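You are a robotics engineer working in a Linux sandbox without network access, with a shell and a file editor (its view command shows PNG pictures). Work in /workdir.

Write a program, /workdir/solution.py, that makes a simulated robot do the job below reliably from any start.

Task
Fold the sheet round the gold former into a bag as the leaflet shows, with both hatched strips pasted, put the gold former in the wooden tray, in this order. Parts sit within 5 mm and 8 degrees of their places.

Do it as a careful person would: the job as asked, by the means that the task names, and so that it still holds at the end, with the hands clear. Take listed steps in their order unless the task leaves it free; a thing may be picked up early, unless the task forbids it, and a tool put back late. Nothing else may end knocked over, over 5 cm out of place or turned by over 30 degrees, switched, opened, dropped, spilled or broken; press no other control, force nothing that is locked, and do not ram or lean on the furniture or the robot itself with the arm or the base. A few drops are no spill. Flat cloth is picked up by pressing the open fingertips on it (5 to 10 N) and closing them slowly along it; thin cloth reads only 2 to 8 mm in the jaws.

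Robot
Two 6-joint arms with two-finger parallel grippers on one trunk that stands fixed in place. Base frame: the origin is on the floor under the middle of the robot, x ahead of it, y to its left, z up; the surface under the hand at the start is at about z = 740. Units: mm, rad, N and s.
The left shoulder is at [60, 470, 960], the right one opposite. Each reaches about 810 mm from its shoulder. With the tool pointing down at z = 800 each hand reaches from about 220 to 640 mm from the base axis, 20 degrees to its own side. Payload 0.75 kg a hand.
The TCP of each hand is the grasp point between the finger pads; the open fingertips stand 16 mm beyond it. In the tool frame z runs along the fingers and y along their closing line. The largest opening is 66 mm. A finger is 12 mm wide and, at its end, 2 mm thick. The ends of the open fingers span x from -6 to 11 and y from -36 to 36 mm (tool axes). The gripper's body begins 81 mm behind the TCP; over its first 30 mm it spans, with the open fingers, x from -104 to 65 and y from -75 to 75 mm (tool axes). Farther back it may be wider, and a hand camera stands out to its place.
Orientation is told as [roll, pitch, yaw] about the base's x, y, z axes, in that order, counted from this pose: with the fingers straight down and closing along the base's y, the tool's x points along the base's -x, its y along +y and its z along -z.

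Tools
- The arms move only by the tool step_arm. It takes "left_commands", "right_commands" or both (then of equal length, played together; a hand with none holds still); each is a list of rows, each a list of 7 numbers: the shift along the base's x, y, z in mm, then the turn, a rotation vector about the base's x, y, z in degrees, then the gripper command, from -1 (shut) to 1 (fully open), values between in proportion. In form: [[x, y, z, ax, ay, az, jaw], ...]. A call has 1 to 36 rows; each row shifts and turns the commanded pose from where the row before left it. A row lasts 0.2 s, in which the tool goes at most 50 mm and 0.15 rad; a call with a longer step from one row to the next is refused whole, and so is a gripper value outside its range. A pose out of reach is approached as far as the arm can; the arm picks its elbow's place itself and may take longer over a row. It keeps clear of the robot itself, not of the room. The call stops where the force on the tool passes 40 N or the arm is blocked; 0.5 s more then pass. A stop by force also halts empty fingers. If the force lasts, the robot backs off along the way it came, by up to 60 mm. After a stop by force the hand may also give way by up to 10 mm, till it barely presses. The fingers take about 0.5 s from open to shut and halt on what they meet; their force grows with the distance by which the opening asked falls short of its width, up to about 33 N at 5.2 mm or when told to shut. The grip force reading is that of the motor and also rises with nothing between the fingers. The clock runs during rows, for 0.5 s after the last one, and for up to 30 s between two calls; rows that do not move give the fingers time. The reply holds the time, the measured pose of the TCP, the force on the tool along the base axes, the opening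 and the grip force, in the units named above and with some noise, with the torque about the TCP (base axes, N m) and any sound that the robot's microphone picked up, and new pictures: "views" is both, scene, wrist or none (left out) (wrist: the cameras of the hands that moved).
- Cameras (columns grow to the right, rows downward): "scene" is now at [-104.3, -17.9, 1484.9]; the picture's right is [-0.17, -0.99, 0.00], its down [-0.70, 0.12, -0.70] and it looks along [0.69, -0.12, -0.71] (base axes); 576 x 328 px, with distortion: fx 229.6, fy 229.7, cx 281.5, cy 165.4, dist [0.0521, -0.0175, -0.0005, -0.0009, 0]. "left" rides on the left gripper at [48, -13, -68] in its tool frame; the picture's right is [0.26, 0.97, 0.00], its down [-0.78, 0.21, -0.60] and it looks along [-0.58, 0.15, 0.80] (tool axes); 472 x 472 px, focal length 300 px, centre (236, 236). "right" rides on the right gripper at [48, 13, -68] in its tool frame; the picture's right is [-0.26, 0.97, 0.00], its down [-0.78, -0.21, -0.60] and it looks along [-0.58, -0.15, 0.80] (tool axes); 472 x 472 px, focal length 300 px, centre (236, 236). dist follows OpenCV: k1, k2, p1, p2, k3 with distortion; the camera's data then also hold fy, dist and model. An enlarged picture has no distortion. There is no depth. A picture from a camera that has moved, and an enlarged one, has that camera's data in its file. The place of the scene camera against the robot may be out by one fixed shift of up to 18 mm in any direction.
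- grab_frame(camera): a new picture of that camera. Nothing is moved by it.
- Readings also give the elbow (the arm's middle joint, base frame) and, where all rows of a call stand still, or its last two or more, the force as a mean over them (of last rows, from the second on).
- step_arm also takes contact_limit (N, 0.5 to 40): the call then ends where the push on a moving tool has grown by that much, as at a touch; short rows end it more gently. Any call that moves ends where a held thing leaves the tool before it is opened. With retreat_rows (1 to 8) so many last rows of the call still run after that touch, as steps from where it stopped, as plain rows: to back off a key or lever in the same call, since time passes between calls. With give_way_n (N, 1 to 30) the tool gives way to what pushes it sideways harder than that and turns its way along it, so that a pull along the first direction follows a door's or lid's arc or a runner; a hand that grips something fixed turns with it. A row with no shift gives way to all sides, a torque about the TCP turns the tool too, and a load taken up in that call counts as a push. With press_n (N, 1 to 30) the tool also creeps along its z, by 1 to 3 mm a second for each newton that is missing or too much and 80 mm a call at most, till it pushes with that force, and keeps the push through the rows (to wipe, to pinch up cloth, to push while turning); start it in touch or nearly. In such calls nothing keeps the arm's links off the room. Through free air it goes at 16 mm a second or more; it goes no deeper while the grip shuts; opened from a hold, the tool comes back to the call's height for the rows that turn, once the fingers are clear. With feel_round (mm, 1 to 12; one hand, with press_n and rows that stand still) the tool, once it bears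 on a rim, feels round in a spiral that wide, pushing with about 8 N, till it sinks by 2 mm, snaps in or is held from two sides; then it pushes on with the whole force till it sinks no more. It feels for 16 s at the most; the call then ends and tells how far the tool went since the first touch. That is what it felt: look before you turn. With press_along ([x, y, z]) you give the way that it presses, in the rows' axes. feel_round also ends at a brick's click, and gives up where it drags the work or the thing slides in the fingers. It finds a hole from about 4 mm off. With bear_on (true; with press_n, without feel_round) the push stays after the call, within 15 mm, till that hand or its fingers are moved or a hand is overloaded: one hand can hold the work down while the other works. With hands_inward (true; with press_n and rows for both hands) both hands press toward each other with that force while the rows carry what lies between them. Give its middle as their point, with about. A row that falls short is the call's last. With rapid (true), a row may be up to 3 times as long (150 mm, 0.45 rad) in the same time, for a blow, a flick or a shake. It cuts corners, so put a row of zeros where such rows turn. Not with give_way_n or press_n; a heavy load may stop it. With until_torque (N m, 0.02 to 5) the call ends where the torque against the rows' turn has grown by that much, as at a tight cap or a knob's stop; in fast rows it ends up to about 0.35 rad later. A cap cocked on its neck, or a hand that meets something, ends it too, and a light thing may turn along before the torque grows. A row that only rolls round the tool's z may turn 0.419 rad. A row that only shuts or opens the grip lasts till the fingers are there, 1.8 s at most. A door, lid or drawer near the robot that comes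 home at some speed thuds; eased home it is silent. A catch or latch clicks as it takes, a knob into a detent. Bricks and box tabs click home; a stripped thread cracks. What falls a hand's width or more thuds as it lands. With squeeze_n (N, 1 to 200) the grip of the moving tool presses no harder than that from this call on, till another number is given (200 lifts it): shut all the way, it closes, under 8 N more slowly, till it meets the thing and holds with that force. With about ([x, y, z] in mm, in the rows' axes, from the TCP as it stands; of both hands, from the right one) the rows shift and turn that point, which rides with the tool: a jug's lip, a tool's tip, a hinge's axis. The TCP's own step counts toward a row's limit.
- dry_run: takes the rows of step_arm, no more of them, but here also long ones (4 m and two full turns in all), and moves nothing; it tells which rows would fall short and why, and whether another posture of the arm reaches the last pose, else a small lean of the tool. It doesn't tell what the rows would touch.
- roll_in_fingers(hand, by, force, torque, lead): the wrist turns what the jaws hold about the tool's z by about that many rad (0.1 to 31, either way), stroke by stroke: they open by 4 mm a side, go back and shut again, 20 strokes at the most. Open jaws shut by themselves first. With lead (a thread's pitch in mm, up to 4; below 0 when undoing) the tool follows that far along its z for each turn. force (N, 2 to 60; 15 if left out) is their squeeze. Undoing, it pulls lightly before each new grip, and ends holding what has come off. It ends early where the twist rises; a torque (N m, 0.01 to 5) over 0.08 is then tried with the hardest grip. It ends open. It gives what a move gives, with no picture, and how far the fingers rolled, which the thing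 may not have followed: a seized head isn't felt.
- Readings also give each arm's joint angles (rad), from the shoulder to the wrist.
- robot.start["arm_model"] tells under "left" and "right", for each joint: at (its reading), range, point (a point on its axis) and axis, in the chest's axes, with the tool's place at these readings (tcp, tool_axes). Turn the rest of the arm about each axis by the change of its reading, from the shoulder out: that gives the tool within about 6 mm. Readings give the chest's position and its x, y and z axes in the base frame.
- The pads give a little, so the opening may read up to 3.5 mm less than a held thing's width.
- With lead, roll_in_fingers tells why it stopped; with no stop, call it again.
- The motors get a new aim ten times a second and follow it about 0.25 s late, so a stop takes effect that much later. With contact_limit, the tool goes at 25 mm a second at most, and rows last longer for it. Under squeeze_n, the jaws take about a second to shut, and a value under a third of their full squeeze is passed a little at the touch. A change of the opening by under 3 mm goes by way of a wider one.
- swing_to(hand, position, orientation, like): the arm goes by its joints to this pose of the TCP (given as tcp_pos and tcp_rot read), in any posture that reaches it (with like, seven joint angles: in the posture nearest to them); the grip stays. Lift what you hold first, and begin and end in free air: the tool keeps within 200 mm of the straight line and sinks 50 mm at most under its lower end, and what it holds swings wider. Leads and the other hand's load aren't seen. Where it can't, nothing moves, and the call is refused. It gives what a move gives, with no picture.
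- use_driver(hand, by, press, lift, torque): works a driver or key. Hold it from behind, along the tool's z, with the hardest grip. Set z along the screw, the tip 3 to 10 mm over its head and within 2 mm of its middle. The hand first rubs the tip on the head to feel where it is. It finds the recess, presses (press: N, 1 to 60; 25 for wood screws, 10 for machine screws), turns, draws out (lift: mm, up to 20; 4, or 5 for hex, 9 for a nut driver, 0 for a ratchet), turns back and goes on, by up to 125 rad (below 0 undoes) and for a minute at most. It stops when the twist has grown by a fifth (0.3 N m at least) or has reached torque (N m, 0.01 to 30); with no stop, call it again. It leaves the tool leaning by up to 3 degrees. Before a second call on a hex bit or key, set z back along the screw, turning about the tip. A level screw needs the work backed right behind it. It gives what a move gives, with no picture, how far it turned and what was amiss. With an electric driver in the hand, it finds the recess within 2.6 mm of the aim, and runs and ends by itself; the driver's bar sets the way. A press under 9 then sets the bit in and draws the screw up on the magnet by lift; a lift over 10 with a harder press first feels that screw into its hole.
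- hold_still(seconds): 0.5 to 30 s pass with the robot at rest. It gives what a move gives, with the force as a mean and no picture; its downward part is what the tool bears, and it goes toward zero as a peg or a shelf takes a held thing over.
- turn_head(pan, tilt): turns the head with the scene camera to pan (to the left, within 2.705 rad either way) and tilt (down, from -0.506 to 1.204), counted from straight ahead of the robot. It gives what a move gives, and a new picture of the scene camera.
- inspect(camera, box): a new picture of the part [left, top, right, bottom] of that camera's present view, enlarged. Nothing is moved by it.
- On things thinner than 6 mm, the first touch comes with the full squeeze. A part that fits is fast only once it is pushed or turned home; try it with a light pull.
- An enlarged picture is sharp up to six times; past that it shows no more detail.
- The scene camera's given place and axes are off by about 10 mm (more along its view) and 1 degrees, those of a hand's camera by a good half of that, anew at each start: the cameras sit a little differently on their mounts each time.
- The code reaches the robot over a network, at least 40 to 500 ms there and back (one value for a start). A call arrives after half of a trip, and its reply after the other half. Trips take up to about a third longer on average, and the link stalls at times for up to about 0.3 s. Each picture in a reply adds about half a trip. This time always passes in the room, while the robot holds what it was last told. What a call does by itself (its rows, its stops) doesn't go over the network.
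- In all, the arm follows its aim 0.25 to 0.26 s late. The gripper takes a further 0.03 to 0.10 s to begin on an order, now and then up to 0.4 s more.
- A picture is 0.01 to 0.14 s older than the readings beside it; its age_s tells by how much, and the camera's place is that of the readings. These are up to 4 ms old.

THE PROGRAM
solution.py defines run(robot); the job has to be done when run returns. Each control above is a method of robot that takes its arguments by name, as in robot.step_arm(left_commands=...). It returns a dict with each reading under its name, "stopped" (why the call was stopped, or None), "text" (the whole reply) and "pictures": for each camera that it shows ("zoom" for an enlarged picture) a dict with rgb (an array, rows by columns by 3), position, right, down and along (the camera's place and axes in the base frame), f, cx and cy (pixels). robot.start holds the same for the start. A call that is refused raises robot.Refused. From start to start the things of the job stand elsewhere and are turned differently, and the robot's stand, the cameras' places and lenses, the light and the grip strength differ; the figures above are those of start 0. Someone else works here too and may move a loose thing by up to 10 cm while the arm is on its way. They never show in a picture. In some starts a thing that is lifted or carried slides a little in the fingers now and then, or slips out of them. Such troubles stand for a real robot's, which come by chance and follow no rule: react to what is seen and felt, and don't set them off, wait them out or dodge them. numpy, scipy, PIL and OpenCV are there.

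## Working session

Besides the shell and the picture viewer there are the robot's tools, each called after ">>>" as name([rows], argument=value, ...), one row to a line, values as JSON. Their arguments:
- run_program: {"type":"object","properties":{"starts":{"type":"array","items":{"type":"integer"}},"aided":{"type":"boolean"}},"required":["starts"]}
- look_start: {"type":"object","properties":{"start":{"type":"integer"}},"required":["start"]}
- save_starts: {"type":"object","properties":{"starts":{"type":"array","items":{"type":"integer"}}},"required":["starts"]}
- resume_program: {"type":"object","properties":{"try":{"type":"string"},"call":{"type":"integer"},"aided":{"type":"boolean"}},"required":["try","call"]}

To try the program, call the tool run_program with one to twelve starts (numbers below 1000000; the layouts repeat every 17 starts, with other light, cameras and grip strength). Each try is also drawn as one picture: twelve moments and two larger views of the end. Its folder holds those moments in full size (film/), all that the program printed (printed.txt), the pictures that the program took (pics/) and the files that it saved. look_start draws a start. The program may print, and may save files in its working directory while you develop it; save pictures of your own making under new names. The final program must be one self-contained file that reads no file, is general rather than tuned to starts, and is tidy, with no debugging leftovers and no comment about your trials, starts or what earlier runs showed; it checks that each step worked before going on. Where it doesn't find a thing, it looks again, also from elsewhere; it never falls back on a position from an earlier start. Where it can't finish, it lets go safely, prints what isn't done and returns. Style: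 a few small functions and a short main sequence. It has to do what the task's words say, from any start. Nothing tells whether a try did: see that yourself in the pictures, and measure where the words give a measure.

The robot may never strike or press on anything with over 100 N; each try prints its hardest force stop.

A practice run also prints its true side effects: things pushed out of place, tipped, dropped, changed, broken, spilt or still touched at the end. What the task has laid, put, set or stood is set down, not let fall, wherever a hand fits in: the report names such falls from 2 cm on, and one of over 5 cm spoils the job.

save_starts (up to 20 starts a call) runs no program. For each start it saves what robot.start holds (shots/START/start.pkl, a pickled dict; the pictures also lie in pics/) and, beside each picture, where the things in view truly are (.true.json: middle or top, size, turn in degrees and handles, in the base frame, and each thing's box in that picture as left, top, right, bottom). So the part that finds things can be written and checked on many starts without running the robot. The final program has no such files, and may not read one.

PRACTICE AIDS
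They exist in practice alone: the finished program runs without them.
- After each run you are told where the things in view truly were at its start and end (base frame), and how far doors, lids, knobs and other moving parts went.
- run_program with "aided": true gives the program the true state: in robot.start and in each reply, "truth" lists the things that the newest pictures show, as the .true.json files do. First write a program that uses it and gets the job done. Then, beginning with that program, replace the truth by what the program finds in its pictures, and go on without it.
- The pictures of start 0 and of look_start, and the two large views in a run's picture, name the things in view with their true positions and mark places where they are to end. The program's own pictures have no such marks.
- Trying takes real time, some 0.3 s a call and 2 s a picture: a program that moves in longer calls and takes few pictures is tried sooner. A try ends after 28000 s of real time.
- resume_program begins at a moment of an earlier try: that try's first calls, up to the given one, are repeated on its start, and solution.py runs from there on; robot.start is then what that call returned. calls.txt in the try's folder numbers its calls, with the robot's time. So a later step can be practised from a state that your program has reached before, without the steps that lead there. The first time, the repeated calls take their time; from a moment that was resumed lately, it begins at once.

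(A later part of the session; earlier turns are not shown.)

>>> run_program(starts=[227,1069,1019,1039,1043,1075])

```text
start 227: the program ran to its end; ended at 836 s after 348 calls; force stops 0; side effects: none; picture: runs/096_start227/film.png
truly, at the start (base frame, mm): white scored sheet middle [387.0, 247.0, 740.0], turned -149.0 degrees; gold former middle [405.0, 219.0, 765.0], turned -149.0 degrees; tray top [366.0, -133.0, 745.0], turned -86.0 degrees; paste bottle middle [330.0, 480.0, 821.0], turned -90.0 degrees; white scored sheet left point flap middle [447.0, 394.0, 759.0], turned to -0.0 degrees (shut 90.0, open 0.0); wooden tray middle [366.0, -133.0, 750.0], turned -86.0 degrees; white scored sheet left tuck flap middle [404.0, 365.0, 745.0], turned to -0.0 degrees (shut 90.0, open 0.0); white scored sheet bottom flap middle [335.0, 335.0, 748.0], turned to 19.9 degrees (shut 90.0, open 0.0); white scored sheet left back flap middle [498.0, 312.0, 760.0], turned to 6.4 degrees (shut 90.0, open 0.0); white scored sheet left side flap middle [452.0, 284.0, 745.0], turned to 11.4 degrees (shut 90.0, open 0.0); white scored sheet right tuck flap middle [276.0, 288.0, 746.0], turned to -0.0 degrees (shut 90.0, open 0.0); white scored sheet right point flap middle [229.0, 264.0, 759.0], turned to -0.0 degrees (shut 90.0, open 0.0); white scored sheet right side flap middle [323.0, 208.0, 746.0], turned to 11.4 degrees (shut 90.0, open 0.0); white scored sheet right back flap middle [277.0, 180.0, 760.0], turned to 6.4 degrees (shut 90.0, open 0.0); leaflet middle [651.0, 198.0, 873.0], turned -89.0 degrees; finished printed bag middle [710.0, -130.0, 820.0], turned -98.0 degrees
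truly, at the end (base frame, mm): white scored sheet middle [386.0, 308.0, 740.0], turned -165.0 degrees; gold former middle [367.0, -130.0, 769.0], turned 96.0 degrees; paste bottle middle [330.0, 482.0, 821.0], turned -90.0 degrees; white scored sheet left point flap middle [386.0, 391.0, 774.0], turned to 89.9 degrees (shut 90.0, open 0.0); white scored sheet right point flap middle [345.0, 380.0, 776.0], turned to 89.9 degrees (shut 90.0, open 0.0); white scored sheet left tuck flap middle [400.0, 394.0, 765.0], turned to 89.2 degrees (shut 90.0, open 0.0); white scored sheet left back flap middle [405.0, 312.0, 790.0], turned to 90.7 degrees (shut 90.0, open 0.0); white scored sheet bottom flap middle [365.0, 387.0, 763.0], turned to 90.5 degrees (shut 90.0, open 0.0); white scored sheet right back flap middle [368.0, 303.0, 791.0], turned to 89.3 degrees (shut 90.0, open 0.0); white scored sheet right tuck flap middle [331.0, 375.0, 766.0], turned to 89.2 degrees (shut 90.0, open 0.0); white scored sheet left side flap middle [434.0, 320.0, 766.0], turned to 90.1 degrees (shut 90.0, open 0.0); white scored sheet right side flap middle [338.0, 294.0, 766.0], turned to 91.6 degrees (shut 90.0, open 0.0)
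truly, parts that move: white scored sheet left point flap turns from 90 (shut) to 0 (open) degrees: -0 at the start, -0 to 90.6 on the way, 89.9 at the end; white scored sheet left tuck flap turns from 90 (shut) to 0 (open) degrees: -0 at the start, -0 to 89.9 on the way, 89.2 at the end; white scored sheet bottom flap turns from 90 (shut) to 0 (open) degrees: 19.9 at the start, 15.6 to 90.5 on the way, 90.5 at the end; white scored sheet left back flap turns from 90 (shut) to 0 (open) degrees: 6.4 at the start, 6.4 to 90.9 on the way, 90.7 at the end; white scored sheet left side flap turns from 90 (shut) to 0 (open) degrees: 11.4 at the start, 11.4 to 91.5 on the way, 90.1 at the end; white scored sheet right tuck flap turns from 90 (shut) to 0 (open) degrees: -0 at the start, -0 to 89.9 on the way, 89.2 at the end; white scored sheet right point flap turns from 90 (shut) to 0 (open) degrees: -0 at the start, -0 to 90.6 on the way, 89.9 at the end; white scored sheet right side flap turns from 90 (shut) to 0 (open) degrees: 11.4 at the start, 7.6 to 91.7 on the way, 91.6 at the end
The bag is folded and pasted, and the former lies in the tray.

start 1069: the program ran to its end; ended at 822 s after 344 calls; force stops 0; side effects: none; picture: runs/096_start1069/film.png
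truly, at the start (base frame, mm): white scored sheet middle [380.0, 83.0, 740.0], turned -27.0 degrees; gold former middle [395.0, 113.0, 765.0], turned -27.0 degrees; tray top [491.0, -237.0, 745.0], turned -79.0 degrees; white scored sheet left back flap middle [267.0, 143.0, 760.0], turned to 6.4 degrees (shut 90.0, open 0.0); white scored sheet left side flap middle [314.0, 119.0, 745.0], turned to 11.4 degrees (shut 90.0, open 0.0); white scored sheet right point flap middle [449.0, -60.0, 759.0], turned to -0.0 degrees (shut 90.0, open 0.0); white scored sheet bottom flap middle [333.0, -8.0, 748.0], turned to 19.9 degrees (shut 90.0, open 0.0); white scored sheet right tuck flap middle [405.0, -33.0, 746.0], turned to -0.0 degrees (shut 90.0, open 0.0); white scored sheet left point flap middle [224.0, 56.0, 759.0], turned to -0.0 degrees (shut 90.0, open 0.0); white scored sheet left tuck flap middle [272.0, 36.0, 745.0], turned to -0.0 degrees (shut 90.0, open 0.0); paste bottle middle [430.0, 380.0, 821.0], turned -90.0 degrees; white scored sheet right side flap middle [447.0, 50.0, 746.0], turned to 11.4 degrees (shut 90.0, open 0.0); wooden tray middle [491.0, -237.0, 750.0], turned -79.0 degrees; white scored sheet right back flap middle [495.0, 25.0, 760.0], turned to 6.4 degrees (shut 90.0, open 0.0)
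truly, at the end (base frame, mm): white scored sheet middle [352.0, 201.0, 740.0], turned -164.0 degrees; gold former middle [494.0, -234.0, 769.0], turned 102.0 degrees; paste bottle middle [429.0, 380.0, 821.0], turned -89.0 degrees; white scored sheet left point flap middle [350.0, 284.0, 774.0], turned to 89.3 degrees (shut 90.0, open 0.0); white scored sheet left tuck flap middle [365.0, 287.0, 765.0], turned to 88.9 degrees (shut 90.0, open 0.0); white scored sheet right point flap middle [310.0, 273.0, 776.0], turned to 89.3 degrees (shut 90.0, open 0.0); white scored sheet bottom flap middle [330.0, 280.0, 763.0], turned to 89.9 degrees (shut 90.0, open 0.0); white scored sheet right tuck flap middle [296.0, 267.0, 766.0], turned to 88.9 degrees (shut 90.0, open 0.0); white scored sheet left back flap middle [370.0, 206.0, 790.0], turned to 89.7 degrees (shut 90.0, open 0.0); white scored sheet right back flap middle [334.0, 195.0, 792.0], turned to 89.5 degrees (shut 90.0, open 0.0); wooden tray middle [491.0, -237.0, 750.0], turned -79.0 degrees; white scored sheet right side flap middle [305.0, 186.0, 766.0], turned to 90.6 degrees (shut 90.0, open 0.0)
truly, parts that move: white scored sheet left back flap turns from 90 (shut) to 0 (open) degrees: 6.4 at the start, 6.4 to 89.7 on the way, 89.7 at the end; white scored sheet left side flap turns from 90 (shut) to 0 (open) degrees: 11.4 at the start, 11.4 to 91.2 on the way, 91 at the end; white scored sheet right point flap turns from 90 (shut) to 0 (open) degrees: -0 at the start, -0 to 90.5 on the way, 89.3 at the end; white scored sheet bottom flap turns from 90 (shut) to 0 (open) degrees: 19.9 at the start, 16.2 to 89.9 on the way, 89.9 at the end; white scored sheet right tuck flap turns from 90 (shut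) to 0 (open) degrees: -0 at the start, -0 to 89.8 on the way, 88.9 at the end; white scored sheet left point flap turns from 90 (shut) to 0 (open) degrees: -0 at the start, -0 to 90.6 on the way, 89.3 at the end; white scored sheet left tuck flap turns from 90 (shut) to 0 (open) degrees: -0 at the start, -0 to 89.9 on the way, 88.9 at the end; white scored sheet right side flap turns from 90 (shut) to 0 (open) degrees: 11.4 at the start, 10.4 to 91.1 on the way, 90.6 at the end
The bag is folded and pasted, and the former lies in the tray.

start 1019: the program ran to its end; ended at 898 s after 414 calls; force stops 0; side effects: none; picture: runs/096_start1019/film.png
truly, at the start (base frame, mm): white scored sheet middle [377.0, 256.0, 740.0], turned -1.0 degrees; gold former middle [377.0, 290.0, 765.0], turned -1.0 degrees; tray top [358.0, -157.0, 745.0], turned -63.0 degrees; paste bottle middle [380.0, 480.0, 821.0], turned -90.0 degrees; white scored sheet left back flap middle [249.0, 259.0, 760.0], turned to 6.4 degrees (shut 90.0, open 0.0); white scored sheet left side flap middle [303.0, 258.0, 745.0], turned to 11.4 degrees (shut 90.0, open 0.0); white scored sheet right side flap middle [452.0, 257.0, 746.0], turned to 11.4 degrees (shut 90.0, open 0.0); white scored sheet right back flap middle [506.0, 256.0, 760.0], turned to 6.4 degrees (shut 90.0, open 0.0); wooden tray middle [358.0, -157.0, 750.0], turned -63.0 degrees; white scored sheet left tuck flap middle [302.0, 165.0, 745.0], turned to -0.0 degrees (shut 90.0, open 0.0); white scored sheet left point flap middle [250.0, 162.0, 759.0], turned to -0.0 degrees (shut 90.0, open 0.0); white scored sheet bottom flap middle [376.0, 154.0, 748.0], turned to 19.9 degrees (shut 90.0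, open 0.0); white scored sheet right tuck flap middle [451.0, 163.0, 746.0], turned to -0.0 degrees (shut 90.0, open 0.0); white scored sheet right point flap middle [504.0, 159.0, 759.0], turned to -0.0 degrees (shut 90.0, open 0.0); leaflet middle [675.0, 254.0, 873.0], turned -85.0 degrees
truly, at the end (base frame, mm): white scored sheet middle [335.0, 308.0, 740.0], turned -162.0 degrees; gold former middle [360.0, -154.0, 769.0], turned 118.0 degrees; paste bottle middle [380.0, 481.0, 821.0], turned -90.0 degrees; white scored sheet left point flap middle [332.0, 390.0, 774.0], turned to 89.9 degrees (shut 90.0, open 0.0); white scored sheet left tuck flap middle [346.0, 394.0, 765.0], turned to 89.2 degrees (shut 90.0, open 0.0); white scored sheet left back flap middle [354.0, 312.0, 790.0], turned to 90.7 degrees (shut 90.0, open 0.0); white scored sheet right point flap middle [292.0, 378.0, 776.0], turned to 90.0 degrees (shut 90.0, open 0.0); white scored sheet bottom flap middle [311.0, 385.0, 763.0], turned to 90.5 degrees (shut 90.0, open 0.0); white scored sheet right back flap middle [318.0, 301.0, 791.0], turned to 89.3 degrees (shut 90.0, open 0.0); white scored sheet right tuck flap middle [277.0, 372.0, 766.0], turned to 89.2 degrees (shut 90.0, open 0.0); white scored sheet right side flap middle [289.0, 291.0, 766.0], turned to 91.5 degrees (shut 90.0, open 0.0); leaflet middle [675.0, 254.0, 873.0], turned -85.0 degrees
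truly, parts that move: white scored sheet left back flap turns from 90 (shut) to 0 (open) degrees: 6.4 at the start, 6.4 to 90.9 on the way, 90.7 at the end; white scored sheet left side flap turns from 90 (shut) to 0 (open) degrees: 11.4 at the start, 11.4 to 91.5 on the way, 90.1 at the end; white scored sheet right side flap turns from 90 (shut) to 0 (open) degrees: 11.4 at the start, 8.8 to 91.7 on the way, 91.5 at the end; white scored sheet right back flap turns from 90 (shut) to 0 (open) degrees: 6.4 at the start, 4.7 to 90.7 on the way, 89.3 at the end; white scored sheet left tuck flap turns from 90 (shut) to 0 (open) degrees: -0 at the start, -0 to 89.9 on the way, 89.2 at the end; white scored sheet left point flap turns from 90 (shut) to 0 (open) degrees: -0 at the start, -0 to 90.6 on the way, 89.9 at the end; white scored sheet bottom flap turns from 90 (shut) to 0 (open) degrees: 19.9 at the start, 17 to 90.5 on the way, 90.5 at the end; white scored sheet right tuck flap turns from 90 (shut) to 0 (open) degrees: -0 at the start, -0 to 89.9 on the way, 89.2 at the end
The bag is folded and pasted, and the former lies in the tray.

start 1039: the program ran to its end; ended at 798 s after 314 calls; force stops 0; side effects: none; picture: runs/096_start1039/film.png
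truly, at the start (base frame, mm): white scored sheet middle [441.0, 115.0, 740.0], turned 129.0 degrees; gold former middle [415.0, 93.0, 765.0], turned 129.0 degrees; tray top [557.0, -287.0, 745.0], turned -103.0 degrees; white scored sheet right back flap middle [358.0, 214.0, 760.0], turned to 6.4 degrees (shut 90.0, open 0.0); paste bottle middle [480.0, 330.0, 821.0], turned -90.0 degrees; white scored sheet right side flap middle [392.0, 172.0, 746.0], turned to 11.4 degrees (shut 90.0, open 0.0); white scored sheet right point flap middle [434.0, 274.0, 759.0], turned to -0.0 degrees (shut 90.0, open 0.0); white scored sheet right tuck flap middle [464.0, 231.0, 746.0], turned to -0.0 degrees (shut 90.0, open 0.0); white scored sheet bottom flap middle [520.0, 180.0, 748.0], turned to 19.9 degrees (shut 90.0, open 0.0); white scored sheet left side flap middle [487.0, 56.0, 745.0], turned to 11.4 degrees (shut 90.0, open 0.0); white scored sheet left tuck flap middle [559.0, 115.0, 745.0], turned to -0.0 degrees (shut 90.0, open 0.0); white scored sheet left back flap middle [521.0, 15.0, 760.0], turned to 6.4 degrees (shut 90.0, open 0.0); white scored sheet left point flap middle [595.0, 78.0, 759.0], turned to -0.0 degrees (shut 90.0, open 0.0); wooden tray middle [557.0, -287.0, 750.0], turned -103.0 degrees
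truly, at the end (base frame, mm): white scored sheet middle [381.0, 151.0, 740.0], turned -176.0 degrees; gold former middle [556.0, -287.0, 769.0], turned 77.0 degrees; tray top [557.0, -287.0, 745.0], turned -103.0 degrees; paste bottle middle [482.0, 330.0, 821.0], turned -90.0 degrees; white scored sheet left point flap middle [397.0, 232.0, 774.0], turned to 89.0 degrees (shut 90.0, open 0.0); white scored sheet right point flap middle [355.0, 230.0, 776.0], turned to 89.0 degrees (shut 90.0, open 0.0); white scored sheet left tuck flap middle [412.0, 232.0, 765.0], turned to 88.8 degrees (shut 90.0, open 0.0); white scored sheet bottom flap middle [375.0, 232.0, 763.0], turned to 89.4 degrees (shut 90.0, open 0.0); white scored sheet right tuck flap middle [340.0, 227.0, 766.0], turned to 88.8 degrees (shut 90.0, open 0.0); wooden tray middle [557.0, -287.0, 750.0], turned -103.0 degrees; white scored sheet left back flap middle [400.0, 151.0, 790.0], turned to 90.4 degrees (shut 90.0, open 0.0); white scored sheet right back flap middle [363.0, 149.0, 792.0], turned to 89.0 degrees (shut 90.0, open 0.0)
truly, parts that move: white scored sheet right back flap turns from 90 (shut) to 0 (open) degrees: 6.4 at the start, 5.6 to 89 on the way, 89 at the end; white scored sheet right side flap turns from 90 (shut) to 0 (open) degrees: 11.4 at the start, 10.1 to 91.3 on the way, 91.2 at the end; white scored sheet right point flap turns from 90 (shut) to 0 (open) degrees: -0 at the start, -0 to 90.6 on the way, 89 at the end; white scored sheet right tuck flap turns from 90 (shut) to 0 (open) degrees: -0 at the start, -0 to 89.8 on the way, 88.8 at the end; white scored sheet bottom flap turns from 90 (shut) to 0 (open) degrees: 19.9 at the start, 16.4 to 89.4 on the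 way, 89.4 at the end; white scored sheet left side flap turns from 90 (shut) to 0 (open) degrees: 11.4 at the start, 11.4 to 90.4 on the way, 90.4 at the end; white scored sheet left tuck flap turns from 90 (shut) to 0 (open) degrees: -0 at the start, -0 to 89.9 on the way, 88.8 at the end; white scored sheet left back flap turns from 90 (shut) to 0 (open) degrees: 6.4 at the start, 6.4 to 90.4 on the way, 90.4 at the end
The bag is folded and pasted, and the former lies in the tray.

start 1043: the program ran to its end; ended at 557 s after 211 calls; force stops 0; side effects: none; picture: runs/096_start1043/film.png
truly, at the start (base frame, mm): white scored sheet middle [387.0, 248.0, 740.0], turned -149.0 degrees; gold former middle [405.0, 219.0, 765.0], turned -149.0 degrees; tray top [366.0, -133.0, 745.0], turned -86.0 degrees; wooden tray middle [366.0, -133.0, 750.0], turned -86.0 degrees; white scored sheet right back flap middle [277.0, 180.0, 760.0], turned to 6.4 degrees (shut 90.0, open 0.0); paste bottle middle [330.0, 480.0, 821.0], turned -90.0 degrees; white scored sheet right side flap middle [323.0, 208.0, 746.0], turned to 11.4 degrees (shut 90.0, open 0.0); white scored sheet left point flap middle [447.0, 394.0, 759.0], turned to -0.0 degrees (shut 90.0, open 0.0); white scored sheet left tuck flap middle [404.0, 365.0, 745.0], turned to -0.0 degrees (shut 90.0, open 0.0); white scored sheet left back flap middle [498.0, 312.0, 760.0], turned to 6.4 degrees (shut 90.0, open 0.0); white scored sheet bottom flap middle [335.0, 336.0, 748.0], turned to 19.9 degrees (shut 90.0, open 0.0); white scored sheet right point flap middle [229.0, 265.0, 759.0], turned to -0.0 degrees (shut 90.0, open 0.0); white scored sheet left side flap middle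 [452.0, 285.0, 745.0], turned to 11.4 degrees (shut 90.0, open 0.0); white scored sheet right tuck flap middle [276.0, 288.0, 746.0], turned to -0.0 degrees (shut 90.0, open 0.0); leaflet middle [651.0, 199.0, 873.0], turned -89.0 degrees
truly, at the end (base frame, mm): white scored sheet middle [363.0, 136.0, 740.0], turned -91.0 degrees; gold former middle [398.0, 137.0, 765.0], turned -91.0 degrees; tray top [366.0, -133.0, 745.0], turned -86.0 degrees; paste bottle middle [330.0, 481.0, 821.0], turned -90.0 degrees; white scored sheet left back flap middle [365.0, 184.0, 796.0], turned to 97.1 degrees (shut 90.0, open 0.0); white scored sheet left point flap middle [268.0, 187.0, 795.0], turned to 0.0 degrees (shut 90.0, open 0.0); white scored sheet left tuck flap middle [272.0, 201.0, 762.0], turned to -0.0 degrees (shut 90.0, open 0.0)
truly, parts that move: white scored sheet right back flap turns from 90 (shut) to 0 (open) degrees: 6.4 at the start, 4.4 to 6.4 on the way, 5 at the end; white scored sheet right side flap turns from 90 (shut) to 0 (open) degrees: 11.4 at the start, 6.7 to 11.7 on the way, 11.2 at the end; white scored sheet left point flap turns from 90 (shut) to 0 (open) degrees: -0 at the start, -0 to -0 on the way, 0 at the end; white scored sheet left tuck flap turns from 90 (shut) to 0 (open) degrees: -0 at the start, -0 to -0 on the way, -0 at the end; white scored sheet left back flap turns from 90 (shut) to 0 (open) degrees: 6.4 at the start, 6.4 to 110.1 on the way, 97.1 at the end; white scored sheet bottom flap turns from 90 (shut) to 0 (open) degrees: 19.9 at the start, 19.8 to 19.9 on the way, 19.8 at the end; white scored sheet right point flap turns from 90 (shut) to 0 (open) degrees: -0 at the start, -0 to -0 on the way, -0 at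 the end; white scored sheet left side flap turns from 90 (shut) to 0 (open) degrees: 11.4 at the start, 11.4 to 90 on the way, 59.2 at the end
Trouble while closing the back seam: the seam has sprung open
Trouble while closing the back seam: the seam has sprung open
Trouble while closing the back seam: the seam has sprung open
Trouble while closing the back seam: the sheet is not to be seen
Not done: closing the back seam, folding tucks and points, pasting and closing the bottom, taking the bag off the former, putting the former in the tray

start 1075: the program ran to its end; ended at 770 s after 335 calls; force stops 0; side effects: none; picture: runs/096_start1075/film.png
truly, at the start (base frame, mm): white scored sheet middle [348.0, 166.0, 740.0], turned -94.0 degrees; gold former middle [381.0, 163.0, 765.0], turned -94.0 degrees; tray top [399.0, -83.0, 745.0], turned -95.0 degrees; white scored sheet right back flap middle [340.0, 36.0, 760.0], turned to 6.4 degrees (shut 90.0, open 0.0); wooden tray middle [399.0, -83.0, 750.0], turned -95.0 degrees; white scored sheet right point flap middle [243.0, 45.0, 759.0], turned to -0.0 degrees (shut 90.0, open 0.0); white scored sheet right side flap middle [344.0, 90.0, 746.0], turned to 11.4 degrees (shut 90.0, open 0.0); white scored sheet right tuck flap middle [251.0, 97.0, 746.0], turned to -0.0 degrees (shut 90.0, open 0.0); paste bottle middle [430.0, 430.0, 821.0], turned -90.0 degrees; white scored sheet left back flap middle [357.0, 293.0, 760.0], turned to 6.4 degrees (shut 90.0, open 0.0); white scored sheet bottom flap middle [245.0, 173.0, 748.0], turned to 19.9 degrees (shut 90.0, open 0.0); white scored sheet left side flap middle [354.0, 240.0, 745.0], turned to 11.4 degrees (shut 90.0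, open 0.0); white scored sheet left point flap middle [261.0, 298.0, 759.0], turned to -0.0 degrees (shut 90.0, open 0.0); white scored sheet left tuck flap middle [261.0, 246.0, 745.0], turned to -0.0 degrees (shut 90.0, open 0.0)
truly, at the end (base frame, mm): white scored sheet middle [342.0, 326.0, 740.0], turned 172.0 degrees; gold former middle [404.0, -87.0, 769.0], turned 85.0 degrees; paste bottle middle [430.0, 432.0, 821.0], turned -85.0 degrees; white scored sheet left point flap middle [374.0, 403.0, 774.0], turned to 89.5 degrees (shut 90.0, open 0.0); white scored sheet right point flap middle [333.0, 408.0, 776.0], turned to 90.0 degrees (shut 90.0, open 0.0); white scored sheet left tuck flap middle [389.0, 399.0, 765.0], turned to 89.0 degrees (shut 90.0, open 0.0); white scored sheet bottom flap middle [354.0, 407.0, 763.0], turned to 90.5 degrees (shut 90.0, open 0.0); white scored sheet left back flap middle [361.0, 323.0, 790.0], turned to 90.0 degrees (shut 90.0, open 0.0); white scored sheet right tuck flap middle [317.0, 409.0, 766.0], turned to 89.2 degrees (shut 90.0, open 0.0); white scored sheet right back flap middle [324.0, 328.0, 791.0], turned to 90.0 degrees (shut 90.0, open 0.0); white scored sheet left side flap middle [391.0, 318.0, 766.0], turned to 90.7 degrees (shut 90.0, open 0.0); white scored sheet right side flap middle [293.0, 332.0, 766.0], turned to 90.9 degrees (shut 90.0, open 0.0)
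truly, parts that move: white scored sheet right back flap turns from 90 (shut) to 0 (open) degrees: 6.4 at the start, 5.7 to 90.2 on the way, 90 at the end; white scored sheet right point flap turns from 90 (shut) to 0 (open) degrees: -0 at the start, -0 to 90.6 on the way, 90 at the end; white scored sheet right side flap turns from 90 (shut) to 0 (open) degrees: 11.4 at the start, 10.4 to 91 on the way, 90.9 at the end; white scored sheet right tuck flap turns from 90 (shut) to 0 (open) degrees: -0 at the start, -0 to 89.8 on the way, 89.2 at the end; white scored sheet left back flap turns from 90 (shut) to 0 (open) degrees: 6.4 at the start, 6.4 to 90.2 on the way, 90 at the end; white scored sheet bottom flap turns from 90 (shut) to 0 (open) degrees: 19.9 at the start, 16.5 to 90.5 on the way, 90.5 at the end; white scored sheet left side flap turns from 90 (shut) to 0 (open) degrees: 11.4 at the start, 11.4 to 91.1 on the way, 90.7 at the end; white scored sheet left point flap turns from 90 (shut) to 0 (open) degrees: -0 at the start, -0 to 90.6 on the way, 89.5 at the end
The bag is folded and pasted, and the former lies in the tray.
```

View /workdir/runs/096_start1043/film.png

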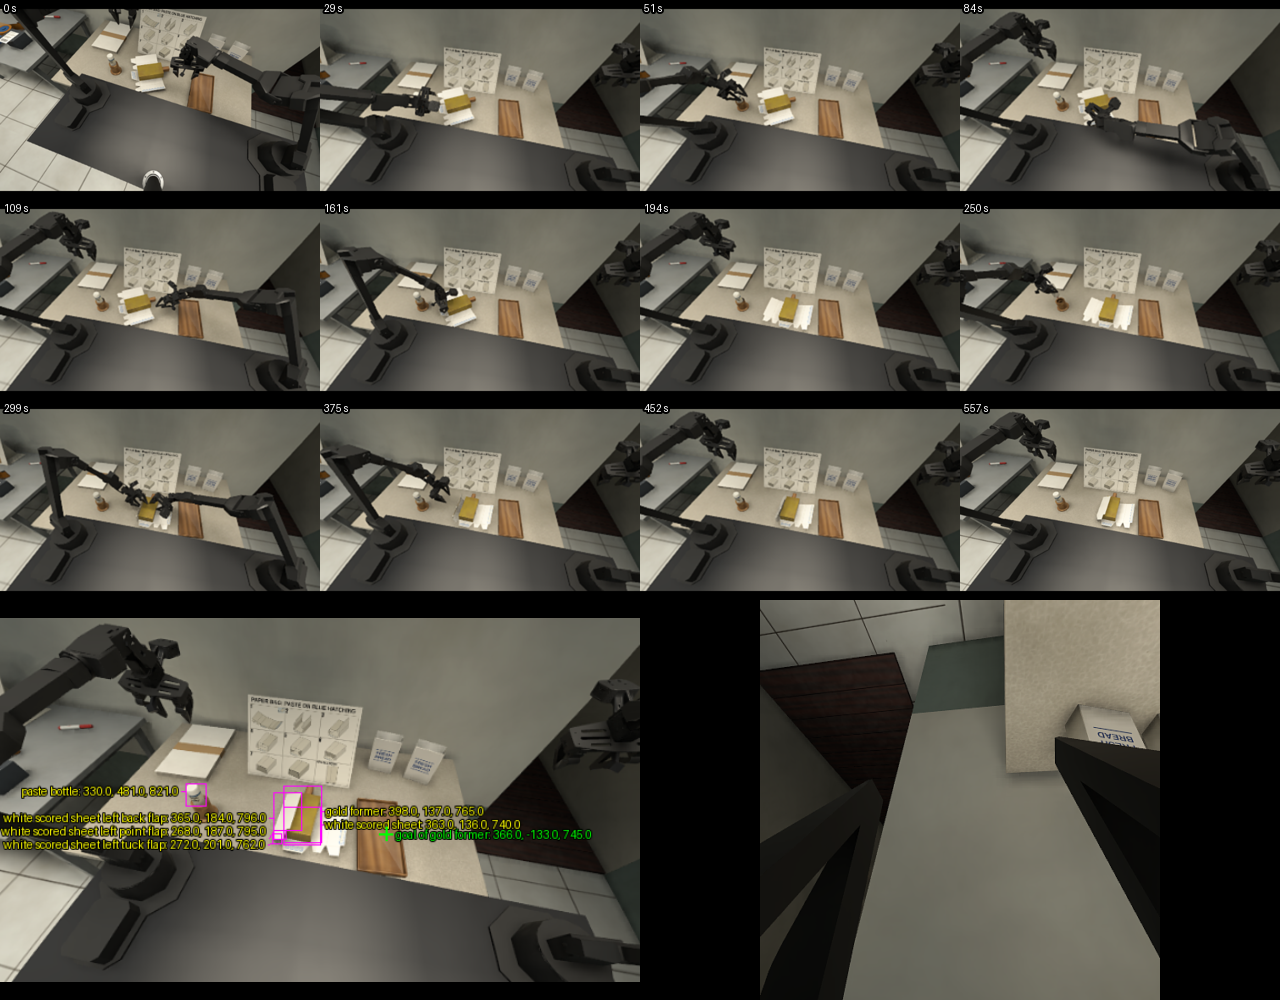

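```bash
cd /workdir; cat runs/096_start1043/calls.txt | cut -c1-150 | head -220; ls runs/096_start1043/pics | wc -l
```

```text
1 1.3 s swing_to
2 3.5 s swing_to
3 4.9 s turn_head
4 5.2 s inspect
5 5.6 s inspect
6 6.0 s inspect
7 6.5 s inspect
8 6.8 s inspect
9 7.3 s inspect
10 14.9 s step_arm
11 19.0 s step_arm
12 23.0 s step_arm
13 29.3 s step_arm
14 36.6 s step_arm
15 43.7 s step_arm
16 50.8 s step_arm
17 58.1 s step_arm
18 62.9 s step_arm
19 67.9 s step_arm
20 74.4 s step_arm
21 74.8 s inspect
22 75.2 s inspect
23 75.6 s inspect
24 84.0 s step_arm
25 88.1 s step_arm
26 92.2 s step_arm
27 97.0 s step_arm
28 102.0 s step_arm
29 108.9 s step_arm
30 114.0 s step_arm
31 121.4 s step_arm
32 121.9 s inspect
33 123.6 s step_arm
34 125.1 s step_arm
35 125.3 s inspect
36 125.7 s inspect
37 126.1 s inspect
38 126.5 s inspect
39 126.9 s inspect
40 127.3 s inspect
41 138.5 s step_arm
42 138.7 s inspect
43 141.8 s step_arm
44 144.2 s step_arm
45 145.7 s step_arm
46 151.8 s step_arm
47 152.0 s inspect
48 152.4 s inspect
49 152.8 s inspect
50 157.2 s step_arm
51 157.5 s inspect
52 160.6 s step_arm
53 163.1 s step_arm
54 164.7 s step_arm
55 169.1 s step_arm
56 169.3 s inspect
57 169.7 s inspect
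58 170.2 s inspect
59 176.2 s step_arm
60 176.4 s inspect
61 179.5 s step_arm
62 186.0 s step_arm
63 187.8 s step_arm
64 194.2 s step_arm
65 194.6 s inspect
66 195.0 s inspect
67 195.4 s inspect
68 195.9 s inspect
69 196.3 s inspect
70 202.3 s step_arm
71 202.5 s grab_frame
72 205.7 s step_arm
73 207.2 s step_arm
74 209.2 s step_arm
75 209.4 s grab_frame
76 212.9 s step_arm
77 213.1 s grab_frame
78 221.0 s step_arm
79 221.2 s grab_frame
80 221.7 s inspect
81 224.8 s step_arm
82 226.3 s step_arm
83 227.8 s step_arm
84 228.0 s grab_frame
85 233.8 s step_arm
86 239.3 s step_arm
87 242.1 s step_arm
88 242.3 s grab_frame
89 250.0 s step_arm
90 250.2 s grab_frame
91 250.6 s inspect
92 251.0 s grab_frame
93 252.9 s step_arm
94 253.1 s grab_frame
95 255.2 s step_arm
96 257.1 s step_arm
97 257.3 s grab_frame
98 259.4 s step_arm
99 259.6 s grab_frame
100 261.7 s step_arm
101 262.0 s grab_frame
102 263.9 s step_arm
103 264.1 s grab_frame
104 266.0 s step_arm
105 266.2 s grab_frame
106 268.3 s step_arm
107 271.0 s step_arm
108 276.7 s step_arm
109 283.6 s step_arm
110 283.8 s inspect
111 286.9 s step_arm
112 293.0 s step_arm
113 298.9 s hold_still
114 303.7 s step_arm
115 309.5 s step_arm
116 314.6 s step_arm
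117 314.8 s inspect
118 321.9 s step_arm
119 326.8 s step_arm
120 328.1 s step_arm
121 334.3 s step_arm
122 335.6 s step_arm
123 342.3 s hold_still
124 344.7 s step_arm
125 347.0 s step_arm
126 353.4 s step_arm
127 360.8 s step_arm
128 361.0 s inspect
129 362.7 s step_arm
130 364.2 s step_arm
131 364.5 s inspect
132 364.8 s inspect
133 365.2 s inspect
134 365.7 s inspect
135 366.1 s inspect
136 366.6 s inspect
137 375.4 s step_arm
138 381.3 s step_arm
139 381.5 s inspect
140 388.6 s step_arm
141 393.5 s step_arm
142 394.9 s step_arm
143 401.0 s step_arm
144 402.3 s step_arm
145 409.0 s hold_still
146 411.4 s step_arm
147 413.7 s step_arm
148 420.4 s step_arm
149 427.7 s step_arm
150 427.9 s inspect
151 429.6 s step_arm
152 431.1 s step_arm
153 431.3 s inspect
154 431.7 s inspect
155 432.1 s inspect
156 432.6 s inspect
157 433.0 s inspect
158 433.4 s inspect
159 433.9 s inspect
160 434.3 s inspect
161 434.8 s inspect
162 435.2 s inspect
163 438.6 s step_arm
164 438.8 s grab_frame
165 442.2 s step_arm
166 446.7 s step_arm
167 446.9 s grab_frame
168 451.7 s step_arm
169 452.0 s inspect
170 461.0 s step_arm
171 466.9 s step_arm
172 467.1 s inspect
173 474.0 s step_arm
174 478.9 s step_arm
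175 480.3 s step_arm
176 486.4 s step_arm
177 487.8 s step_arm
178 494.5 s hold_still
179 496.8 s step_arm
180 499.3 s step_arm
181 506.1 s step_arm
182 513.2 s step_arm
183 513.4 s inspect
184 515.1 s step_arm
185 516.6 s step_arm
186 516.8 s inspect
187 517.2 s inspect
188 517.6 s inspect
189 518.0 s inspect
190 518.4 s inspect
191 518.9 s inspect
192 519.3 s inspect
193 519.8 s inspect
194 520.2 s inspect
195 520.6 s inspect
196 524.0 s step_arm
197 524.2 s grab_frame
198 527.6 s step_arm
199 532.0 s step_arm
200 532.2 s grab_frame
201 536.8 s step_arm
202 537.1 s inspect
203 540.5 s step_arm
204 540.7 s grab_frame
205 544.0 s step_arm
206 548.5 s step_arm
207 548.7 s grab_frame
208 553.3 s step_arm
209 553.6 s inspect
210 555.3 s step_arm
211 556.8 s step_arm
218
```

```bash
cd /workdir && cat src/dbg.py && ./dev.sh "raising the sides" && ls runs/096_start1043/pics | sed -n 60,130p | tr '\n' ' '; ls runs/096_start1043/film
```

```text
def draw(fit, scale=1):
    im = cv2.resize(np.ascontiguousarray(fit.view.rgb), None, fx=scale, fy=scale)
    w, px, n, kind = fit.samples((0, 1, 2, 3))
    for p, k in zip(px, kind):
        cv2.circle(im, tuple(int(round(v)) for v in ((p + .5) * scale - .5) * 16), 16, [(255, 0, 0), (0, 200, 0), (255, 0, 255), (0, 160, 255)][k], -1, cv2.LINE_AA, 4)
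    cv2.putText(im, f'{fit.share:.2f} {fit.count}', (5, im.shape[0] - 8), 0, 0.6, (255, 0, 0), 2)
    return im
def show(fit, name):
    n = Spy.me.n if Spy.me else 0; cv2.imwrite(f'v{n:03d}_{name}.jpg', draw(fit)[..., ::-1])
    v = fit.view; np.savez_compressed(f'v{n:03d}_{name}.npz', rgb=v.rgb, position=v.pos, right=v.axes[:, 0], down=v.axes[:, 1], along=v.axes[:, 2], f=v.f, cx=v.centre[0] + .5, cy=v.centre[1] + .5, state=fit.prior[:-6])
def sheet(ims, cols, name, scale=1):
    h = max(i.shape[0] for i in ims); w = max(i.shape[1] for i in ims); rows = (len(ims) + cols - 1) // cols
    M = np.zeros((h * rows, w * cols, 3), np.uint8)
    for k, i in enumerate(ims): M[k // cols * h:k // cols * h + i.shape[0], k % cols * w:k % cols * w + i.shape[1]] = i
    cv2.imwrite(name, cv2.resize(M, None, fx=scale, fy=scale, interpolation=cv2.INTER_AREA)[..., ::-1])
def tdict(reply):
    return {x['name'].replace('white scored ', '').replace('sheet ', '').replace(' flap',''): x for x in reply.get('truth') or []}
def true_flat(reply):
    t = tdict(reply)
    ref = {('gold former','centre'):(33.7,0),('sheet','centre'):(0,0),('bottom','centre'):(-102.4,0),('bottom','pivot'):(-81.3,0),('left back','centre'):(1.1,127.8),('left back','pivot'):(1.4,98.8),('left point','centre'):(-95.7,126),('left point','pivot'):(-80,122.3),('left side','centre'):(1.4,74.4),('left tuck','centre'):(-92,74.4),('right back','centre'):(1.1,-129.3),('right back','pivot'):(1.4,-100.3),('right point','centre'):(-95.7,-127.4),('right point','pivot'):(-80,-123.7),('right side','centre'):(1.4,-75.3),('right tuck','centre'):(-92,-75.3)}
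    a = np.array([complex(*v) for k, v in ref.items() if k[0] in t]); b = np.array([complex(*t[k[0]][k[1]][:2]) for k in ref if k[0] in t])
    r = ((b - b.mean()) * np.conj(a - a.mean())).sum(); r /= abs(r); o = b.mean() - r * a.mean()
    s = FLAT.copy(); s[:3] = o.real, o.imag, np.angle(r); return s
import pickle, io, traceback
np.set_printoptions(precision=1, suppress=True, linewidth=220)
class Spy:
    me = None
    def __init__(s, robot): Spy.me = s; s.r = robot; s.n = 0; s.start = robot.start; s.Refused = robot.Refused; s.last = robot.start; s.t = robot.start.get('time', 0); s.truth = tdict(robot.start)
    def __getattr__(s, k):
        f = getattr(s.r, k)
        def g(**kw):
            s.n += 1; r = f(**kw); s.last = r; s.t = r.get('time', s.t); s.truth.update(tdict(r))
            if r.get('stopped'): print('STOPPED', s.n, r['stopped'])
            for l in r.get('text', '').split('\n'):
                if 'sound' in l or 'thud' in l: print('SOUND', s.n, l)
            return r
        return g
class _P(pickle.Pickler):
    def persistent_id(s, o):
        if isinstance(o, Spy): return 'robot'
        if o is Survey.miss: return 'Survey.miss'
        if isinstance(o, type) and globals().get(o.__name__) is o and o.__module__ == Spy.__module__: return o.__name__
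class Stop(BaseException): pass
def keep(job, name):
    job.robot.hold_still(seconds=0.5); job.done = getattr(job, 'done', []) + [name]
    with open(f'k{job.robot.n:03d}.pkl', 'wb') as f: _P(f).dump((job.robot.n, job))
    if STOP and STOP in name: raise Stop
import builtins
def print(*a, **k):
    if not Spy.me or not Spy.me.start or str(a[0]).startswith(('Trouble', 'Not done', 'The bag', 'STOPPED', 'SOUND')): builtins.print(*[str(x)[:160] if Spy.me and Spy.me.start else x for x in a], **k)
    if Spy.me and Spy.me.start:
        with open('log.txt', 'a') as f: builtins.print(*a, **k, file=f)
def run(robot):
    b = restore(robot, '/workdir/runs/' + PKL + '.pkl') if PKL else Bench(Spy(robot)); done = list(getattr(b, 'done', []))
    try:
        for prepare, steps in STAGES:
            def once(b):
                if prepare.__name__ in done: done.remove(prepare.__name__)
                else: prepare(b)
            once.__name__ = prepare.__name__; steps = {k: v for k, v in steps.items() if k not in done}
            if not steps:
                if b.done[-1] in dict(STAGES)[prepare]: let_go(b)
            elif carry_out(b, once, steps): return print('Not done')
        print('The bag is done')
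    except Stop: pass
    except Exception: builtins.print(traceback.format_exc()[-900:]); tell(b, 'CRASH')
def restore(robot, blob):
    spy = Spy(robot); u = pickle.Unpickler(io.BytesIO(blob) if isinstance(blob, bytes) else open(blob, 'rb'))
    u.persistent_load = lambda k: spy if k == 'robot' else eval(k)
    spy.n, job = u.load()
    return job
def tell(job, tag='', point=None):
    if not job.robot.truth: return print(tag, f't={job.robot.t:.0f} (call {job.robot.n})')
    v = job.eye.look(WORK.place(job.work, [0, 0, 25]), 520); t = job.robot.truth; F = rz(job.work[YAW]); o = job.at(0, 0, 0)
    cv2.imwrite(f'v{job.robot.n:03d}_T{tag.replace("== ", "").split()[0]}.jpg', v.rgb[..., ::-1])
    print(tag, f't={job.robot.t:.0f}', ' '.join(f"{abs(t[k]['now']):.0f}" if k in t else '?' for k in ('left side','left back','right side','right back','left tuck','right tuck','left point','right point','bottom')),
          *[f"| {k[-6:]} {(t[k]['centre'] - o) @ F - d} {np.degrees(wrap(2 * (np.radians(t[k]['yaw'] + 90) - job.work[YAW]))) / 2:.0f} t{t[k]['tilt']}" for k, d in (('sheet', 0), ('gold former', np.array([33.7, 0, 25]))) if k in t],
          '' if point is None else f'tip {(job.left.pose(point=np.array(point))[0] - o) @ F}', '' if point is None else f'F {job.left.force @ F} {job.right.force @ F}', f'({job.robot.n})')
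    return v
043_right.png 046_zoom.json 046_zoom.png 049_zoom.json 049_zoom.png 050_zoom.json 050_zoom.png 051_zoom.json 051_zoom.png 052_zoom.json 052_zoom.png 053_zoom.json 053_zoom.png 054_zoom.json 054_zoom.png 057_zoom.json 057_zoom.png 063_zoom.json 063_zoom.png 064_zoom.json 064_zoom.png 065_zoom.json 065_zoom.png 067_zoom.json 067_zoom.png 074_zoom.json 074_zoom.png 075_zoom.json 075_zoom.png 076_zoom.json 076_zoom.png 078_zoom.json 078_zoom.png 085_zoom.json 085_zoom.png 086_zoom.json 086_zoom.png 087_zoom.json 087_zoom.png 088_zoom.json 088_zoom.png 089_zoom.json 089_zoom.png 091_left.json 091_left.png 096_left.json 096_left.png 098_left.json 098_left.png 101_left.json 101_left.png 102_zoom.json 102_zoom.png 106_left.json 106_left.png 111_left.json 111_left.png 114_left.json 114_left.png 115_zoom.json 115_zoom.png 116_left.json 116_left.png 118_left.json 118_left.png 121_left.json 121_left.png 123_left.json 123_left.png 125_left.json 125_left.png 00_0s.png
01_29s.png
02_51s.png
03_84s.png
04_109s.png
05_161s.png
06_194s.png
07_250s.png
08_299s.png
09_375s.png
10_452s.png
11_557s.png
```

>>> run_program(starts=[1043], aided=true)

```text
start 1043: the program ran to its end; ended at 370 s after 159 calls; force stops 0; side effects: none; picture: runs/097_start1043/film.png
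truly, at the start (base frame, mm): white scored sheet middle [387.0, 248.0, 740.0], turned -149.0 degrees; gold former middle [405.0, 219.0, 765.0], turned -149.0 degrees; tray top [366.0, -133.0, 745.0], turned -86.0 degrees; wooden tray middle [366.0, -133.0, 750.0], turned -86.0 degrees; white scored sheet right back flap middle [277.0, 180.0, 760.0], turned to 6.4 degrees (shut 90.0, open 0.0); paste bottle middle [330.0, 480.0, 821.0], turned -90.0 degrees; white scored sheet right side flap middle [323.0, 208.0, 746.0], turned to 11.4 degrees (shut 90.0, open 0.0); white scored sheet left point flap middle [447.0, 394.0, 759.0], turned to -0.0 degrees (shut 90.0, open 0.0); white scored sheet left tuck flap middle [404.0, 365.0, 745.0], turned to -0.0 degrees (shut 90.0, open 0.0); white scored sheet left back flap middle [498.0, 312.0, 760.0], turned to 6.4 degrees (shut 90.0, open 0.0); white scored sheet bottom flap middle [335.0, 336.0, 748.0], turned to 19.9 degrees (shut 90.0, open 0.0); white scored sheet right point flap middle [229.0, 265.0, 759.0], turned to -0.0 degrees (shut 90.0, open 0.0); white scored sheet left side flap middle [452.0, 285.0, 745.0], turned to 11.4 degrees (shut 90.0, open 0.0); white scored sheet right tuck flap middle [276.0, 288.0, 746.0], turned to -0.0 degrees (shut 90.0, open 0.0); leaflet middle [651.0, 199.0, 873.0], turned -89.0 degrees
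truly, at the end (base frame, mm): white scored sheet middle [355.0, 150.0, 740.0], turned -91.0 degrees; gold former middle [388.0, 151.0, 765.0], turned -91.0 degrees; tray top [366.0, -133.0, 745.0], turned -86.0 degrees; paste bottle middle [331.0, 481.0, 821.0], turned -88.0 degrees; white scored sheet left back flap middle [358.0, 252.0, 802.0], turned to 7.2 degrees (shut 90.0, open 0.0); white scored sheet left point flap middle [261.0, 252.0, 801.0], turned to -0.0 degrees (shut 90.0, open 0.0); white scored sheet left side flap middle [357.0, 217.0, 759.0], turned to 47.6 degrees (shut 90.0, open 0.0); white scored sheet left tuck flap middle [264.0, 219.0, 759.0], turned to -0.0 degrees (shut 90.0, open 0.0); finished printed bag middle [680.0, -280.0, 820.0], turned -107.0 degrees
truly, parts that move: white scored sheet right back flap turns from 90 (shut) to 0 (open) degrees: 6.4 at the start, 4.8 to 7.9 on the way, 7.1 at the end; white scored sheet right side flap turns from 90 (shut) to 0 (open) degrees: 11.4 at the start, 8.2 to 91.7 on the way, 49 at the end; white scored sheet left point flap turns from 90 (shut) to 0 (open) degrees: -0 at the start, -0 to -0 on the way, -0 at the end; white scored sheet left tuck flap turns from 90 (shut) to 0 (open) degrees: -0 at the start, -0 to -0 on the way, -0 at the end; white scored sheet left back flap turns from 90 (shut) to 0 (open) degrees: 6.4 at the start, 6.4 to 7.5 on the way, 7.2 at the end; white scored sheet bottom flap turns from 90 (shut) to 0 (open) degrees: 19.9 at the start, 19.9 to 19.9 on the way, 19.9 at the end; white scored sheet right point flap turns from 90 (shut) to 0 (open) degrees: -0 at the start, -0 to -0 on the way, -0 at the end; white scored sheet left side flap turns from 90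 (shut) to 0 (open) degrees: 11.4 at the start, 11.4 to 90.3 on the way, 47.6 at the end
```

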